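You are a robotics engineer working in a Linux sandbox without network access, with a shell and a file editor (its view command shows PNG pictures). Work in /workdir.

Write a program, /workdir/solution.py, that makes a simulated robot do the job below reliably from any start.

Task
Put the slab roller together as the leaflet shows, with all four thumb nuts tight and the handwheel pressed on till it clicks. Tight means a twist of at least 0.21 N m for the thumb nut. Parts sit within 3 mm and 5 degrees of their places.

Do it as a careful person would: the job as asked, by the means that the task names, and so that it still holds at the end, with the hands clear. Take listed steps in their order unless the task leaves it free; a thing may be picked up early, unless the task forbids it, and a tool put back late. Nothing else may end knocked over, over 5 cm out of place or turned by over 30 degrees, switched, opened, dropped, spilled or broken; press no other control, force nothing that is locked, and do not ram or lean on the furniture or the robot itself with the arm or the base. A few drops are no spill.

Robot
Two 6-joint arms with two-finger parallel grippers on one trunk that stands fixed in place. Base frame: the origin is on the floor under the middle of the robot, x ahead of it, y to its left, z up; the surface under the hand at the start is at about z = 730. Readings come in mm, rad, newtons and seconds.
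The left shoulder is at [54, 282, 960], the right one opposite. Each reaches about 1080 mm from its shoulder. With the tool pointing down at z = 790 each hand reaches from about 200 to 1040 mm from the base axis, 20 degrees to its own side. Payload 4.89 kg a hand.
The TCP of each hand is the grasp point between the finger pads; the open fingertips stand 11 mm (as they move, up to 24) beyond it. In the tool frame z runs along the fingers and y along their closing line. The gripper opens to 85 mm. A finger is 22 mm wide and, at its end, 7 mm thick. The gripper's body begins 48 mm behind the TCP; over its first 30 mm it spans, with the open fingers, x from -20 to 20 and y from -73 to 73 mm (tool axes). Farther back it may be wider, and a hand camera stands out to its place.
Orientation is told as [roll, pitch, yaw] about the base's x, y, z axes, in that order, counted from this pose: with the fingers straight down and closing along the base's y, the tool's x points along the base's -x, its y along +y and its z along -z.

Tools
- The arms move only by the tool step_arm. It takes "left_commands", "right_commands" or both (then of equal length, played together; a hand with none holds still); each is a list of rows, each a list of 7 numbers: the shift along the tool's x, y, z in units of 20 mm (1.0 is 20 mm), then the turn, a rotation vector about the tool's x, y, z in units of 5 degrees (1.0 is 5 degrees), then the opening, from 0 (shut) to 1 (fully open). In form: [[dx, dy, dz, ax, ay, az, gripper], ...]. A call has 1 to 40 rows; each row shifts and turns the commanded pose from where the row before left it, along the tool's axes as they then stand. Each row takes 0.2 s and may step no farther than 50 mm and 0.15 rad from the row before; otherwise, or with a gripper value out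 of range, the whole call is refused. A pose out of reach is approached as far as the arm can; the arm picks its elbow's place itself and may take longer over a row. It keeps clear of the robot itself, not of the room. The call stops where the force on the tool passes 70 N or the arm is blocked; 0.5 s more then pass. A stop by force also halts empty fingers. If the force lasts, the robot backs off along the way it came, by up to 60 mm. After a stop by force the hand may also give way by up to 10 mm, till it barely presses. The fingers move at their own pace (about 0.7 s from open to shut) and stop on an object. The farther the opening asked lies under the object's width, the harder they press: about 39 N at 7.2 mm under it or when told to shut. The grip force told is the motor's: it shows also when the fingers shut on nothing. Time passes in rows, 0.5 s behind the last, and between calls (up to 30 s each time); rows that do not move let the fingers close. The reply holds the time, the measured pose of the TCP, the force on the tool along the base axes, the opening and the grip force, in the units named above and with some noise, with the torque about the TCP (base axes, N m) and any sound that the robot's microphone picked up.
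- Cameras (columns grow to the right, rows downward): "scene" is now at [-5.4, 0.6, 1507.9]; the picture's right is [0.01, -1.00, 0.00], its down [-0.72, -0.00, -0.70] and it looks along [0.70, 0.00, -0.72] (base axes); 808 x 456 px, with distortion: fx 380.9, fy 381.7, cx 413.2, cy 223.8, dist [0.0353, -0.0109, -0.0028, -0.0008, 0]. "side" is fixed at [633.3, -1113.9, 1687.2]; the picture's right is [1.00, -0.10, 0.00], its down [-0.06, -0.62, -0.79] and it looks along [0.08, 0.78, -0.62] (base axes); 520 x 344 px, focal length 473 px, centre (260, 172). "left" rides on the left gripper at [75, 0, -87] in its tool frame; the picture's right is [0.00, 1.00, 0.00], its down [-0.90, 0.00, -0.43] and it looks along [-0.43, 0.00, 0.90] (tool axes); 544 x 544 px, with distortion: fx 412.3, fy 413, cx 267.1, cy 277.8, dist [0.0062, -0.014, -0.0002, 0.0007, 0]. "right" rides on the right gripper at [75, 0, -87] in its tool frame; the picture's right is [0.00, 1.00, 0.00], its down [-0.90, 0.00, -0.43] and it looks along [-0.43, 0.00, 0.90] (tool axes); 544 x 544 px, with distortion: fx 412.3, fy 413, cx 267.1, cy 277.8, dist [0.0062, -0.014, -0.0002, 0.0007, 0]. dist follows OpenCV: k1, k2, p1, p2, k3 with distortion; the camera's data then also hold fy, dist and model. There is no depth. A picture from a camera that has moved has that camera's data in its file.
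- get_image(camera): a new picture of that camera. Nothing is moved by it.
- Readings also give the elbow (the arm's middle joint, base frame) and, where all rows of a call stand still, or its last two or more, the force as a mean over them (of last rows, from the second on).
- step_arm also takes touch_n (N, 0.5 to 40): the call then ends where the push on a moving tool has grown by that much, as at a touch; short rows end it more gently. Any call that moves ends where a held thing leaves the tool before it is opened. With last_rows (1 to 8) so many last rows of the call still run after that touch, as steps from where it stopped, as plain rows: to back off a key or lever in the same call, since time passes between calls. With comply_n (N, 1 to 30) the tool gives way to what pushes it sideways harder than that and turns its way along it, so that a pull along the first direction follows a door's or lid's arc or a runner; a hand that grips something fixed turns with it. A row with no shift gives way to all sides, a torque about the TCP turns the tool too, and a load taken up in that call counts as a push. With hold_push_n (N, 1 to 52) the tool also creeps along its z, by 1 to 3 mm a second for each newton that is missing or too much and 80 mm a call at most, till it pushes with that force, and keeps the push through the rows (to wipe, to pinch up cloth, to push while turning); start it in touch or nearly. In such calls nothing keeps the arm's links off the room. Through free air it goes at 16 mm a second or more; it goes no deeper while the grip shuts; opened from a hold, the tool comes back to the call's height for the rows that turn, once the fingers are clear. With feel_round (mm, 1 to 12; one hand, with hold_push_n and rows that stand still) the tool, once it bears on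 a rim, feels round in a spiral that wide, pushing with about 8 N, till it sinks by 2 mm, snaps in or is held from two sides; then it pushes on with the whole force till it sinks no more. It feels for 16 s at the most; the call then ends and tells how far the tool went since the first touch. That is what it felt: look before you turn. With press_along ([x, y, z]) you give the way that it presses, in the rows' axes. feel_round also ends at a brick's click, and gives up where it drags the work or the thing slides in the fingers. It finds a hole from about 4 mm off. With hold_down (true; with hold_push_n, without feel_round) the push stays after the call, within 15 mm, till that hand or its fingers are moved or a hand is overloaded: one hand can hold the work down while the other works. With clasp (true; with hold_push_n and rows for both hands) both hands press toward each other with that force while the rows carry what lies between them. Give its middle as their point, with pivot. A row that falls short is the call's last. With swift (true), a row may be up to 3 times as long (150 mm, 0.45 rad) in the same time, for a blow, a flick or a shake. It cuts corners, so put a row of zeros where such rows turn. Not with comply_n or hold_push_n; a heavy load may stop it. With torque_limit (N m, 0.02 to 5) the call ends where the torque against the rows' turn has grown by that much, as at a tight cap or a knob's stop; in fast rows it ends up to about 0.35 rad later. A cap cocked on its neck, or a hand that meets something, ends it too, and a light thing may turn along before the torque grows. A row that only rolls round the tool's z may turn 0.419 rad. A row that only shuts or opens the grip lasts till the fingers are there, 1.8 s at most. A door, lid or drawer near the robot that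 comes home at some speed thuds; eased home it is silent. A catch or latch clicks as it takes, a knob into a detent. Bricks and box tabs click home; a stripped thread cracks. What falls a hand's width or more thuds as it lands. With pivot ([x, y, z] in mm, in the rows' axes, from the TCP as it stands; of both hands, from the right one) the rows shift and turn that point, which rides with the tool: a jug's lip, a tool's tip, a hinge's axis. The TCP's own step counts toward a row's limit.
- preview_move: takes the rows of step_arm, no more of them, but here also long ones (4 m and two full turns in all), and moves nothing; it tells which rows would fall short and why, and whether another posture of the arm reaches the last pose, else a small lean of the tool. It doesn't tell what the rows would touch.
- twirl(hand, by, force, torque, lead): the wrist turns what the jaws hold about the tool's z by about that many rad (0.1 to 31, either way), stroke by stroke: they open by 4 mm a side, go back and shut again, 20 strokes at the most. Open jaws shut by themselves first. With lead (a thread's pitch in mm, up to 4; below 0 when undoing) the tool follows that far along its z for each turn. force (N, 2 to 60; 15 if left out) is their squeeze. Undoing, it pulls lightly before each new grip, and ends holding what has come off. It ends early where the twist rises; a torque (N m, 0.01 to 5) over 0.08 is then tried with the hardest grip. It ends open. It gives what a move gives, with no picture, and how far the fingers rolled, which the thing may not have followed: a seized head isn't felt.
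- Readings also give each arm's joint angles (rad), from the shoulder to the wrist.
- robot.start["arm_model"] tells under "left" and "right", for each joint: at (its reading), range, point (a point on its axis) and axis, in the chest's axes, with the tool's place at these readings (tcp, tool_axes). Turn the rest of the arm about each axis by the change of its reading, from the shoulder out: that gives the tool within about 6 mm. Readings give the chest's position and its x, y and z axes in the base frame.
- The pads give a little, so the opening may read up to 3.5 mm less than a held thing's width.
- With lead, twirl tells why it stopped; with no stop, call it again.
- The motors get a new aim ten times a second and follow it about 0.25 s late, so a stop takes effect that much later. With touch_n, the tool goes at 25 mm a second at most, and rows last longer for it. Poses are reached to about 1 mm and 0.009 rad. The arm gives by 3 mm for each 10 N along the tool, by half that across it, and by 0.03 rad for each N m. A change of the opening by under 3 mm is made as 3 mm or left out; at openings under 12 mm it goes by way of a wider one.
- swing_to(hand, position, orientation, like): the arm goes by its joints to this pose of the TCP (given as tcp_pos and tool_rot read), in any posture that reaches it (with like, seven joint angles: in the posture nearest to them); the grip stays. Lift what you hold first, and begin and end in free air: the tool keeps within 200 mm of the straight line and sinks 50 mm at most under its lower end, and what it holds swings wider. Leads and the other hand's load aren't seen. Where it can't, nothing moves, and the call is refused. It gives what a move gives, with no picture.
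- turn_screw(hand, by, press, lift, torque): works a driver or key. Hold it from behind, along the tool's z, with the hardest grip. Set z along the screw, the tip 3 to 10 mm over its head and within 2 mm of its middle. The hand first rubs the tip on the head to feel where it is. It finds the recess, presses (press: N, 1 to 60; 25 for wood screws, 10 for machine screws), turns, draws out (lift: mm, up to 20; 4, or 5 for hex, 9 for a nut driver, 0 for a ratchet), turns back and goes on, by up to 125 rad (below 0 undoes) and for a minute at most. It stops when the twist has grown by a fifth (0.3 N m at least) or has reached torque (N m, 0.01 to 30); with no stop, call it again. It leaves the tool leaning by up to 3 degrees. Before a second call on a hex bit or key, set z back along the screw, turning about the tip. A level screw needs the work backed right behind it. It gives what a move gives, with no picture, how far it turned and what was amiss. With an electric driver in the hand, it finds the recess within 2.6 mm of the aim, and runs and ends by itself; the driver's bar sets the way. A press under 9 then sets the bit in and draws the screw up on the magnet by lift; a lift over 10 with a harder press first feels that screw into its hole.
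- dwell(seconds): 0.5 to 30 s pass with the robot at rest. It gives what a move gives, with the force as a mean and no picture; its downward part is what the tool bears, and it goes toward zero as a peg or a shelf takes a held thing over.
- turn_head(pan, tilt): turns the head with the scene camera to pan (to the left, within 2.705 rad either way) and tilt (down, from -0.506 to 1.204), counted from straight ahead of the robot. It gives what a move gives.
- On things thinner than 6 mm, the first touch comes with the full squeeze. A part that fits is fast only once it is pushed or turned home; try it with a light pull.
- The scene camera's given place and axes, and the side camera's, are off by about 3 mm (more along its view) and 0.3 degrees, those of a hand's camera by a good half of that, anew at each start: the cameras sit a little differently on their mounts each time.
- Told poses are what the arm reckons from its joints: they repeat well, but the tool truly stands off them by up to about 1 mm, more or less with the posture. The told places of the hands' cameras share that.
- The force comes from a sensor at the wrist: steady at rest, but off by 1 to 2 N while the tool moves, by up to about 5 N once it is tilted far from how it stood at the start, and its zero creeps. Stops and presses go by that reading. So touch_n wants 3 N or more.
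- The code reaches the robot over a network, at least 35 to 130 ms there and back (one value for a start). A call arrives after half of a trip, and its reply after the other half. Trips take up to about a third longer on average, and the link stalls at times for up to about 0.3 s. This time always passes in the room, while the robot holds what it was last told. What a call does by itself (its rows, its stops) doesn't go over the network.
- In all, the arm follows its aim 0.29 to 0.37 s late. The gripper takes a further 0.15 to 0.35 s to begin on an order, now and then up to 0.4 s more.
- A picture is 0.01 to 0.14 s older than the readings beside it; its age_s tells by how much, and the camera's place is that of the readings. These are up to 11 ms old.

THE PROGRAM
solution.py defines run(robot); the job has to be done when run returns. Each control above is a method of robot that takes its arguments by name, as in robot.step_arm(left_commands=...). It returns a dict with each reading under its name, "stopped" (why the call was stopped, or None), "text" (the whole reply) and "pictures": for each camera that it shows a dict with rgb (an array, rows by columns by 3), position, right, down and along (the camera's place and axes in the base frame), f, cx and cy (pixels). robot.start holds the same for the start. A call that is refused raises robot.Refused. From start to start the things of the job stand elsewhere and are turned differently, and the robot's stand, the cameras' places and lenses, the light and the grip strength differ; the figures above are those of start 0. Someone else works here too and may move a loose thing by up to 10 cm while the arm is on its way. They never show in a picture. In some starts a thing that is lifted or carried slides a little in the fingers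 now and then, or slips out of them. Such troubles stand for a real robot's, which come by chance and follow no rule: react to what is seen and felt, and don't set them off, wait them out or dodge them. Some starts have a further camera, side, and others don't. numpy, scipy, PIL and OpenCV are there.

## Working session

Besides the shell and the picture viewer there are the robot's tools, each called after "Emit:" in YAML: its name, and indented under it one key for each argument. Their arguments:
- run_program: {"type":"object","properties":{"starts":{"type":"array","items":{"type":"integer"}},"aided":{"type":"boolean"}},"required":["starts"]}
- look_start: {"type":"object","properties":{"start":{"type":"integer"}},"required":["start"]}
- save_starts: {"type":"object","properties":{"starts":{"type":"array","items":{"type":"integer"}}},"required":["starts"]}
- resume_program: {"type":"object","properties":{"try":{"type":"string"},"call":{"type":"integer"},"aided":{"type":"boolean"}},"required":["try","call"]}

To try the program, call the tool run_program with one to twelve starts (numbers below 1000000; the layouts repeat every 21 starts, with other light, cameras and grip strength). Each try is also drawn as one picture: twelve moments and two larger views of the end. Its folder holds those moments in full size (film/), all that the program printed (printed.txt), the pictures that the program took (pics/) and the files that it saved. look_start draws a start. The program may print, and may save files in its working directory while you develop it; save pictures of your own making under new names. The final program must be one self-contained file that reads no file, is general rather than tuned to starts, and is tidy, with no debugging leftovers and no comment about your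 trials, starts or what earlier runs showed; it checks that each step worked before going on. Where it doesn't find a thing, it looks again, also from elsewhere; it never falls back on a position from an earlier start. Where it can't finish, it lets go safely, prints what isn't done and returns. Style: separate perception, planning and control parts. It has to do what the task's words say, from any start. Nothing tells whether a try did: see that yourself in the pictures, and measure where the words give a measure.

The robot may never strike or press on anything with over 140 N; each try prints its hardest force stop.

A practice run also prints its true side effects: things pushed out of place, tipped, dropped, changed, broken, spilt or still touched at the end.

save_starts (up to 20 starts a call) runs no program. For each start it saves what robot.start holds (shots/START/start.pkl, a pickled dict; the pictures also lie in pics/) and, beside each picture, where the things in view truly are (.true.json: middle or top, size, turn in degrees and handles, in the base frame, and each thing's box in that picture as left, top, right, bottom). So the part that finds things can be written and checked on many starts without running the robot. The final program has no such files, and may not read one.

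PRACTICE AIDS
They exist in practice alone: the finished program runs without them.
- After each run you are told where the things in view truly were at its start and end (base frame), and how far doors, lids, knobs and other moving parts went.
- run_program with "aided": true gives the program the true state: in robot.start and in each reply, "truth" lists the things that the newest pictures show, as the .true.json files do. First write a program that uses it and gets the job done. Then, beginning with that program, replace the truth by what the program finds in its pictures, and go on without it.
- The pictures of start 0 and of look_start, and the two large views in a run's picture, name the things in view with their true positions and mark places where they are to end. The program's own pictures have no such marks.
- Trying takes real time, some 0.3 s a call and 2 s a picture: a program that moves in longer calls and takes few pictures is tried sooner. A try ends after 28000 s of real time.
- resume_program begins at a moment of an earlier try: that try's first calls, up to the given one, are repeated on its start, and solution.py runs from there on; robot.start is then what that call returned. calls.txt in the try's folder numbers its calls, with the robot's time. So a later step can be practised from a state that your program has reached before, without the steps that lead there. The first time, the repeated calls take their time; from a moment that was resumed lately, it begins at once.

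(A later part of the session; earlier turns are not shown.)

View /tmp/m.png

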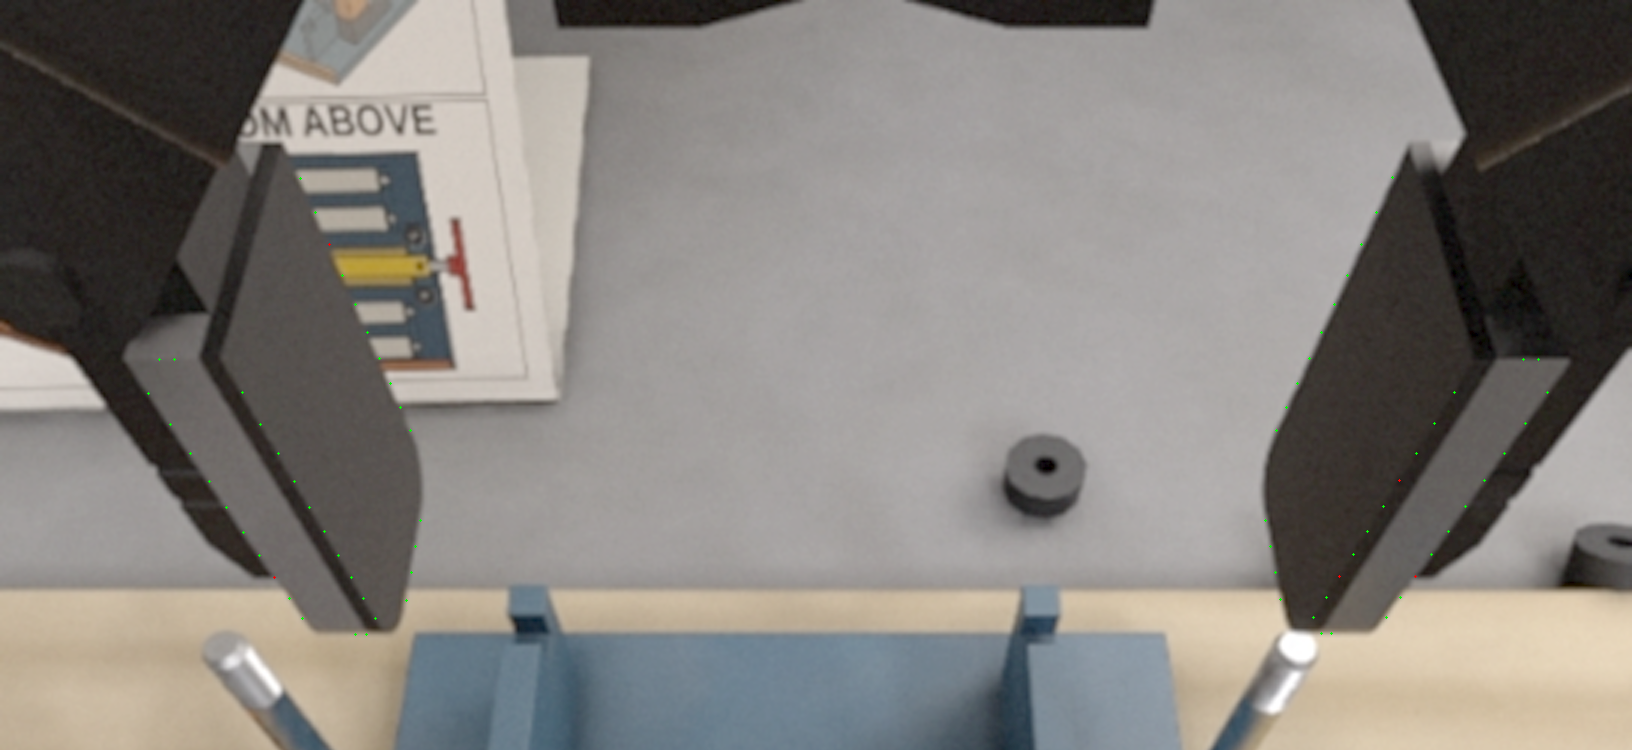

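```bash
cd /workdir; ls; ls src dev runs; wc -l src/*; cat src/a_geometry.py
```

```text
dev
pics
runs
shots
solution.py
src
start0
dev:
cam0.py
chk1.py
colstat.py
exp_lib.py
fit_all.py
fit_base.py
fit_base_def.py
fit_fing.py
fit_wheel.py
geofit.py
leaf.py
lib0.py
mont.py
rect_grip.py
sol.py
t_base.py

runs:
002_start1
003_start1
004_start1
005_start14
006_start1

src:
a_geometry.py
b_kit.py
c_perception.py
  207 src/a_geometry.py
  217 src/b_kit.py
  414 src/c_perception.py
  838 total
import functools
import itertools
import math

import cv2
import numpy as np
from scipy.spatial.transform import Rotation

# =====================================================================================
# Geometry.  Lengths are in mm, angles in rad; a pose is a 4 x 4 matrix.
# =====================================================================================

X, Y, Z = np.eye(3)
TOOL_DOWN = np.diag([-1.0, 1.0, -1.0])


def vec(*values):
    return np.array(values, float)


def unit(v):
    return v / max(np.linalg.norm(v), 1e-9)


def turn(rotvec):
    return cv2.Rodrigues(np.array(rotvec, float))[0]


def turn_of(R):
    return Rotation.from_matrix(R).as_rotvec()


def pose(p=(0, 0, 0), R=None):
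    T = np.eye(4)
    T[:3, 3] = p
    if R is not None:
        T[:3, :3] = R
    return T


def inverse(T):
    return pose(-T[:3, :3].T @ T[:3, 3], T[:3, :3].T)


def apply(T, points):
    return np.asarray(points, float) @ T[:3, :3].T + T[:3, 3]


def shifted(T, by):
    return pose(T[:3, 3] + by, T[:3, :3])


def turned(T, rotvec, about=None):
    """T turned about a point (its own origin if none is given), by a vector in the outer frame."""
    about = T[:3, 3] if about is None else about
    R = turn(rotvec)
    return pose(about + R @ (T[:3, 3] - about), R @ T[:3, :3])


def swing(a, b):
    """The least rotation vector that takes direction a to direction b."""
    axis = np.cross(unit(a), unit(b))
    angle = math.atan2(np.linalg.norm(axis), unit(a) @ unit(b))
    if np.linalg.norm(axis) < 1e-9:
        axis = np.cross(a, X if abs(unit(a)[0]) < 0.9 else Y)
    return unit(axis) * angle


def gap(A, B):
    """Distance and angle between two poses."""
    return np.linalg.norm(A[:3, 3] - B[:3, 3]), np.linalg.norm(turn_of(A[:3, :3].T @ B[:3, :3]))


def wrap(angle, period=2 * math.pi):
    return (angle + period / 2) % period - period / 2


def heading(v):
    return math.atan2(v[1], v[0])


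def tool_pose(p, yaw=0.0, lean=0.0):
    """The tool pointing down; a positive lean swings the fingers away from the camera's side."""
    return pose(p, turn(Z * yaw) @ turn(-Y * lean) @ TOOL_DOWN)


class Shape:
    """A thing as boxes and rods (which hide and block) and as edges (which show in pictures)."""

    SPACING = 3.0

    def __init__(self):
        self.boxes, self.rods, self.outlined = [], [], []
        self.points, self.tangents = np.zeros((0, 3)), np.zeros((0, 3))

    def _add(self, points, tangents):
        self.points = np.vstack([self.points, points])
        self.tangents = np.vstack([self.tangents, np.broadcast_to(tangents, points.shape)])

    def line(self, a, b):
        a, b = vec(*a), vec(*b)
        length = np.linalg.norm(b - a)
        n = max(1, int(length / self.SPACING - 0.6))
        self._add(a + np.outer(np.arange(1, n + 1) / (n + 1), b - a), (b - a) / length)

    def ring(self, centre, axis, radius, start=0.0, end=2 * math.pi):
        n = max(4, int((end - start) * max(3.3, radius / self.SPACING) + 0.3))
        a = start + (end - start) * (np.arange(n) + 0.5) / n
        u, v = np.eye(3)[(axis + 1) % 3], np.eye(3)[(axis + 2) % 3]
        self._add(vec(*centre) + radius * (np.outer(np.cos(a), u) + np.outer(np.sin(a), v)),
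                  np.outer(-np.sin(a), u) + np.outer(np.cos(a), v))

    def box(self, lo, hi, edges=True):
        lo, hi = np.minimum(vec(*lo), vec(*hi)), np.maximum(vec(*lo), vec(*hi))
        self.boxes.append((lo, hi))
        if edges:
            for axis, ends in itertools.product(range(3), itertools.product((lo, hi), repeat=2)):
                a = lo.copy()
                for other, end in zip(((axis + 1) % 3, (axis + 2) % 3), ends):
                    a[other] = end[other]
                b = a.copy()
                b[axis] = hi[axis]
                self.line(a, b)

    def rod(self, start, axis, length, radius, sides=True, ends=(0, 1)):
        rod = (vec(*start), axis, length, radius)
        self.rods.append(rod)
        if sides:
            self.outlined.append(rod)
        for end in ends:
            self.ring(rod[0] + np.eye(3)[axis] * length * end, axis, radius)

    def edges(self, eye):
        """Points on the edges and their directions, with the rods' outlines as seen from eye."""
        points, tangents = [self.points], [self.tangents]
        for start, axis, length, radius in self.outlined:
            along = np.eye(3)[axis]
            out = eye - start - along * (eye - start)[axis]
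            distance = np.linalg.norm(out)
            if distance > radius * 1.05:
                n = max(1, int(length / self.SPACING - 0.6))
                line = start + np.outer(np.arange(1, n + 1) / (n + 1) * length, along)
                c = radius / distance
                for side in (-1, 1):
                    points.append(line + c * (c * out + side * math.sqrt(1 - c * c) * np.cross(along, out)))
                    tangents.append(np.tile(along, (n, 1)))
        return np.vstack(points), np.vstack(tangents)

    def hides(self, eye, points, grow=-0.3):
        """Which points lie behind or within the shape, seen from eye (all in the shape's frame)."""
        ray = eye - points
        ray = np.where(np.abs(ray) < 1e-9, 1e-9, ray)
        hidden = np.zeros(len(points), bool)
        for lo, hi in self.boxes:
            a, b = (lo - grow - points) / ray, (hi + grow - points) / ray
            enter, leave = np.minimum(a, b).max(1), np.maximum(a, b).min(1)
            hidden |= (np.maximum(enter, 0) < np.minimum(leave, 1))
        for start, axis, length, radius in self.rods:
            q = points - start
            a, b = (-grow - q[:, axis]) / ray[:, axis], (length + grow - q[:, axis]) / ray[:, axis]
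            q, d = np.delete(q, axis, 1), np.delete(ray, axis, 1)
            dd, qd = (d * d).sum(1), (q * d).sum(1)
            root = qd * qd - dd * ((q * q).sum(1) - (radius + grow) ** 2)
            half = np.sqrt(np.maximum(root, 0))
            enter = np.maximum(np.minimum(a, b), (-qd - half) / dd)
            leave = np.minimum(np.maximum(a, b), (-qd + half) / dd)
            hidden |= (root > 0) & (np.maximum(enter, 0) < np.minimum(leave, 1))
        return hidden

    def distance(self, points):
        """Distance of points from the shape, below zero within it."""
        nearest = np.full(len(points), np.inf)
        outside = [np.maximum(lo - points, points - hi) for lo, hi in self.boxes]
        for start, axis, length, radius in self.rods:
            q = points - start
            outside.append(np.c_[np.linalg.norm(np.delete(q, axis, 1), axis=1) - radius,
                                 np.abs(q[:, axis] - length / 2) - length / 2])
        for d in outside:
            nearest = np.minimum(nearest, np.linalg.norm(np.maximum(d, 0), axis=1) + np.minimum(d.max(1), 0))
        return nearest

    def hulls(self):
        """For each box and rod, points whose convex hull it is."""
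        hulls = [np.array(list(itertools.product(*zip(lo, hi)))) for lo, hi in self.boxes]
        a = np.linspace(0, 2 * math.pi, 12, endpoint=False)
        for start, axis, length, radius in self.rods:
            u, v = np.eye(3)[(axis + 1) % 3], np.eye(3)[(axis + 2) % 3]
            circle = start + 1.03 * radius * (np.outer(np.cos(a), u) + np.outer(np.sin(a), v))
            hulls.append(np.vstack([circle, circle + np.eye(3)[axis] * length]))
        return hulls

    def skin(self, spacing):
        """Points spread over the surfaces of the boxes and rods."""
        points = []
        for lo, hi in self.boxes:
            axes = [np.linspace(a, b, max(2, math.ceil((b - a) / spacing) + 1)) for a, b in zip(lo, hi)]
            grid = np.stack(np.meshgrid(*axes), -1).reshape(-1, 3)
            points.append(grid[(np.isclose(grid, lo) | np.isclose(grid, hi)).any(1)])
        for start, axis, length, radius in self.rods:
            a = np.linspace(0, 2 * math.pi, max(6, math.ceil(2 * math.pi * radius / spacing)), endpoint=False)
            u, v = np.eye(3)[(axis + 1) % 3], np.eye(3)[(axis + 2) % 3]
            circle = start + radius * (np.outer(np.cos(a), u) + np.outer(np.sin(a), v))
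            for s in np.linspace(0, length, max(2, math.ceil(length / spacing) + 1)):
                points.append(circle + np.eye(3)[axis] * s)
        return np.vstack(points)
```

```bash
cd /workdir; cat src/b_kit.py
```

```text
# =====================================================================================
# The kit.  The base's frame has its origin in the middle of the plate's top, x away from
# the orange strip and y to the left.  In its seat each part's axes lie along the base's.
# =====================================================================================

PLATE_X, PLATE_Y, PLATE_THICK = 128.7, 114.7, 14.0
STUD_X, STUD_Y, STUD_TOP, STUD_RADIUS = 36.0, 92.0, 139.0, 4.0
HOLE_RADIUS, GROOVE, PIN = 4.7, 6.5, 11.0
LOWER_HIGH, GAP_HIGH, CAP_HIGH = 32.0, 51.0, 39.7
TOWER_TOP = LOWER_HIGH + GAP_HIGH + CAP_HIGH
NOTCH_X, NOTCH_FLOOR = (56.0, 100.0), 36.0
SHAFT_END = 144.0
WHEEL_RADIUS, HUB_FACE = 55.0, 18.0
BOARD_THICK = 12.0
NOMINAL_TABLE = 730.0
SIGNS = (-1, 1)


def base_shape():
    s = Shape()
    s.box((-PLATE_X, -PLATE_Y, -PLATE_THICK), (PLATE_X, PLATE_Y, 0), edges=False)
    s.line((9 - PLATE_X, -110, 0), (9 - PLATE_X, 110, 0))
    steps = [42.0] + [x + side * 4.7 for x in NOTCH_X for side in SIGNS] + [114.0]
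    heights = [46.0, NOTCH_FLOOR, 46.0, NOTCH_FLOOR, 46.0]
    for a in SIGNS:
        s.line((a * PLATE_X, -PLATE_Y, 0), (a * PLATE_X, PLATE_Y, 0))
        s.line((-PLATE_X, a * PLATE_Y, 0), (PLATE_X, a * PLATE_Y, 0))
        for b in SIGNS:
            s.rod((a * STUD_X, b * STUD_Y, 0), 2, STUD_TOP - 1, STUD_RADIUS, ends=())
            s.ring((a * STUD_X, b * STUD_Y, STUD_TOP), 2, STUD_RADIUS - 1)
            inner, outer = b * 63.1, b * 72.9
            for x0, x1, z in zip(steps, steps[1:], heights):
                s.box((a * x0, inner, 0), (a * x1, outer, z), edges=False)
                for y in (inner, outer):
                    s.line((a * x0, y, z), (a * x1, y, z))
            for x in steps:
                s.line((a * x, inner, heights[0]), (a * x, outer, heights[0]))
                for y in (inner, outer):
                    s.line((a * x, y, 0 if x in (steps[0], steps[-1]) else NOTCH_FLOOR), (a * x, y, heights[0]))
    return s


def block_shape(high, grooved, pin=False):
    """A bearing block; grooved tells the faces with a groove (1 the top, -1 the underside)."""
    s, h = Shape(), high / 2
    s.box((-50, -11, -h), (50, 11, h), edges=False)
    for a, face in itertools.product(SIGNS, SIGNS):
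        stop = GROOVE if face in grooved else 0.0
        s.ring((a * STUD_X, 0, face * h), 2, HOLE_RADIUS)
        s.line((a * 50, -11, face * h), (a * 50, 11, face * h))
        s.line((a * 50, face * 11, -h), (a * 50, face * 11, h))
        for b in SIGNS:
            s.line((a * 50, b * 11, face * h), (a * stop, b * 11, face * h))
        if face in grooved:
            s.line((a * stop, -11, face * h), (a * stop, 11, face * h))
            s.ring((0, a * 11, face * h), 1, GROOVE - 0.1, face * math.pi / 2, (face + 2) * math.pi / 2)
    if pin:
        s.rod((0, 0, h), 2, PIN - 1, 4.0, ends=())
    return s


def roller_shape(radius, half, shaft, left, right):
    s = Shape()
    s.rod((0, -half, 0), 1, 2 * half, radius)
    s.rod((0, half, 0), 1, left - half, shaft, ends=(1,))
    s.rod((0, -right, 0), 1, right - half, shaft, ends=(0,))
    return s


def guard_shape():
    s = Shape()
    s.box((-12, -103, -6), (12, 103, 6))
    for a, face in itertools.product(SIGNS, SIGNS):
        s.ring((0, a * STUD_Y, face * 6), 2, HOLE_RADIUS)
    return s


def nut_shape():
    s = Shape()
    s.rod((0, 0, -3), 2, 11, 13.7)
    s.rod((0, 0, -8), 2, 5, 7.8, ends=(0,))
    for face in SIGNS:
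        s.ring((0, 0, face * 8), 2, 4.2)
    return s


def wheel_shape():
    s = Shape()
    for a in np.linspace(0, 2 * math.pi, 40, endpoint=False):
        s.rod((49.7 * math.cos(a), -5.5, 49.7 * math.sin(a)), 1, 11, 5.0, sides=False, ends=())
    for side in SIGNS:
        s.ring((0, side * 5.3, 0), 1, WHEEL_RADIUS - 0.7)
        s.ring((0, side * 5.3, 0), 1, 44.8)
    s.rod((0, -6, 0), 1, HUB_FACE + 6, 13.0, ends=(1,))
    s.ring((0, HUB_FACE, 0), 1, 6.3)
    return s


def slab(lo, hi):
    s = Shape()
    s.box(lo, hi)
    return s


def half_turns(*axes):
    return [np.eye(3)] + [turn(axis * math.pi) for axis in axes]


class Kind:
    """A kind of part.

    flips are the turns that leave it as it was, spin is the axis it is round about (if any),
    rests are the ways it can lie on a flat top (the first is the usual one), and each pinch is
    a point between two faces, the direction across them and their distance.
    """

    def __init__(self, name, shape, colour, seats, flips, rests, pinches, spin=None):
        self.name, self.shape, self.colour, self.spin = name, shape, colour, spin
        self.seats, self.flips, self.pinches = [pose(seat) for seat in seats], flips, pinches
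        self.rests = [turn(rest) for rest in rests]
        self.skin = shape.skin(4.0)
        self.reach = np.linalg.norm(self.skin, axis=1).max()

    def height(self, R):
        """How far the middle stands over the lowest point."""
        return -(self.skin @ R[2]).min()

    def nearest(self, T, like):
        """Of the poses that look the same as T, the one that is turned least from like."""
        options = [T[:3, :3] @ flip for flip in self.flips]
        if self.spin is not None:
            options = [turn(swing(like[:3, self.spin], R[:, self.spin])) @ like[:3, :3] for R in options]
        return pose(T[:3, 3], max(options, key=lambda R: np.trace(like[:3, :3].T @ R)))


def block_kind(name, colour, high, below, grooved, pin=False):
    flips = half_turns(X, Y, Z) if len(grooved) == 2 else half_turns(Z)
    rests = [0 * X, X * math.pi / 2, Y * math.pi / 2] + ([] if pin or len(grooved) == 2 else [X * math.pi])
    pinches = [(vec(x, 0, z), Y, 22.0) for x in (0, -5, 5, -10, 10, -24, 24, -38, 38)
               for z in (high / 2 - 9, 9 - high / 2)]
    pinches += [(vec(x, y, 0), Z, high) for x in (-22, 22, -38, 38) for y in (-2, 2)]
    return Kind(name, block_shape(high, grooved, pin), colour, [(0, b * STUD_Y, below + high / 2) for b in SIGNS],
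                flips, rests, pinches)


def roller_kind(name, colour, radius, half, shaft, ends, seats):
    return Kind(name, roller_shape(radius, half, shaft, *ends), colour, seats,
                half_turns(Z) if ends[0] == ends[1] else half_turns(), [0 * X],
                [(vec(0, y, 0), X, 2 * radius) for y in (0, -15, 15, -32, 32)], spin=1)


BASE_SHAPE = base_shape()
BASE = Kind("base", BASE_SHAPE, "blue", [], half_turns(), [0 * X], [])
LOWER = block_kind("lower bearing block", "dark", LOWER_HIGH, 0.0, (1,))
GAP = block_kind("gap block", "orange", GAP_HIGH, LOWER_HIGH, (1, -1))
CAP = block_kind("bearing cap", "blue", CAP_HIGH, LOWER_HIGH + GAP_HIGH, (-1,), pin=True)
PLAIN = roller_kind("plain roller", "pale", 22.5, 79.1, 6.0, (103.2, 103.2), [(0, 0, LOWER_HIGH)])
DRIVEN = roller_kind("driven roller", "yellow", 22.5, 79.1, 6.0, (103.2, SHAFT_END), [(0, 0, LOWER_HIGH + GAP_HIGH)])
FEED = roller_kind("feed roller", "pale", 12.9, 60.0, 4.0, (73.8, 73.8),
                   [(a * x, 0, NOTCH_FLOOR + 4) for x in NOTCH_X for a in SIGNS])
GUARD = Kind("guard bar", guard_shape(), "yellow", [(0, 0, TOWER_TOP + 6)], half_turns(X, Y, Z),
             [0 * X, Y * math.pi / 2],
             [(vec(0, y, 0), axis, wide) for y in (0, -20, 20, -45, 45) for axis, wide in ((X, 24.0), (Z, 12.0))])
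NUT = Kind("thumb nut", nut_shape(), "dark", [(a * STUD_X, b * STUD_Y, TOWER_TOP + 8) for b in SIGNS for a in SIGNS],
           half_turns(), [0 * X, X * math.pi / 2, X * math.pi], [(vec(0, 0, 2.5), Y, 27.5)], spin=2)
WHEEL = Kind("handwheel", wheel_shape(), "red", [(0, 3 - SHAFT_END, LOWER_HIGH + GAP_HIGH)], half_turns(),
             [0 * X, X * math.pi / 2, -X * math.pi / 2], [(vec(0, 0, 49), Y, 12.0)], spin=1)
STEPS = [LOWER, PLAIN, GAP, DRIVEN, CAP, NUT, FEED, GUARD, WHEEL]


# ---- The hand, in the tool's frame ---------------------------------------------------

FULL_OPENING = 85.0
CAMERA_SLANT = math.radians(25.5)
HAND_CAMERA = pose((75, 0, -87.2), turn(-Y * CAMERA_SLANT) @ turn(Z * math.pi / 2))


def fingertip(opening):
    """How far the fingertips stand beyond the TCP."""
    return math.sqrt(57.0 ** 2 - (opening / 2 - 5.5) ** 2) - 32.3


def hand_shape(opening, whole=True):
    """The gripper at an opening; without whole, only what its own camera can see of it."""
    s, h, t = Shape(), opening / 2, fingertip(opening)
    knuckle = -66 - 26 * (opening / FULL_OPENING) ** 1.3
    for b in SIGNS:
        s.box((-11, b * h, t - 38), (11, b * (h + 7.5), t), edges=False)
        s.box((-9, b * (h + 7), t - 40), (9, b * (h + 14), t - 5), edges=False)
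        s.box((-14, b * h, t - 54), (14, b * (h + 19), t - 37), edges=False)
        s.box((-14, b * h, t - 55), (14, b * (h + 34), t - 42), edges=False)
        for start, end, wide in (((h + 10, t - 50), (13, -80), 18.5), ((h + 27, t - 51), (62, knuckle + 4), 14.0)):
            for y, z in np.linspace(start, end, 5)[1:]:
                s.box((-wide, b * (y - 7), z - 6), (wide, b * (y + 7), z + 6), edges=False)
    s.box((-20, -26, -62), (20, 26, -47), edges=False)
    s.box((-20, -45, -101), (20, 45, -60), edges=False)
    if whole:
        s.box((-57, -18, -122), (-30, 18, -82), edges=False)
        s.box((64, -14, -116), (100, 14, -81), edges=False)
        s.box((37, -6, -128), (70, 6, -102), edges=False)
        s.rod((0, 0, -290), 2, 190, 39.0, sides=False, ends=())
    return s


def pad_edges():
    """The edges of the wide open finger pads that the hand's own camera sees."""
    s = Shape()
    s.SPACING = 1.0
    for b in SIGNS:
        inner, outer = b * 42.55, b * 49.15
        s.line((11, outer, -25), (11, outer, 8))
        s.line((-11, inner, -25), (-11, inner, 8))
        s.line((8, inner, 11.15), (-8, inner, 11.15))
        s.line((8.7, inner + b, 11.15), (8.7, outer, 11.15))
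    return s
```

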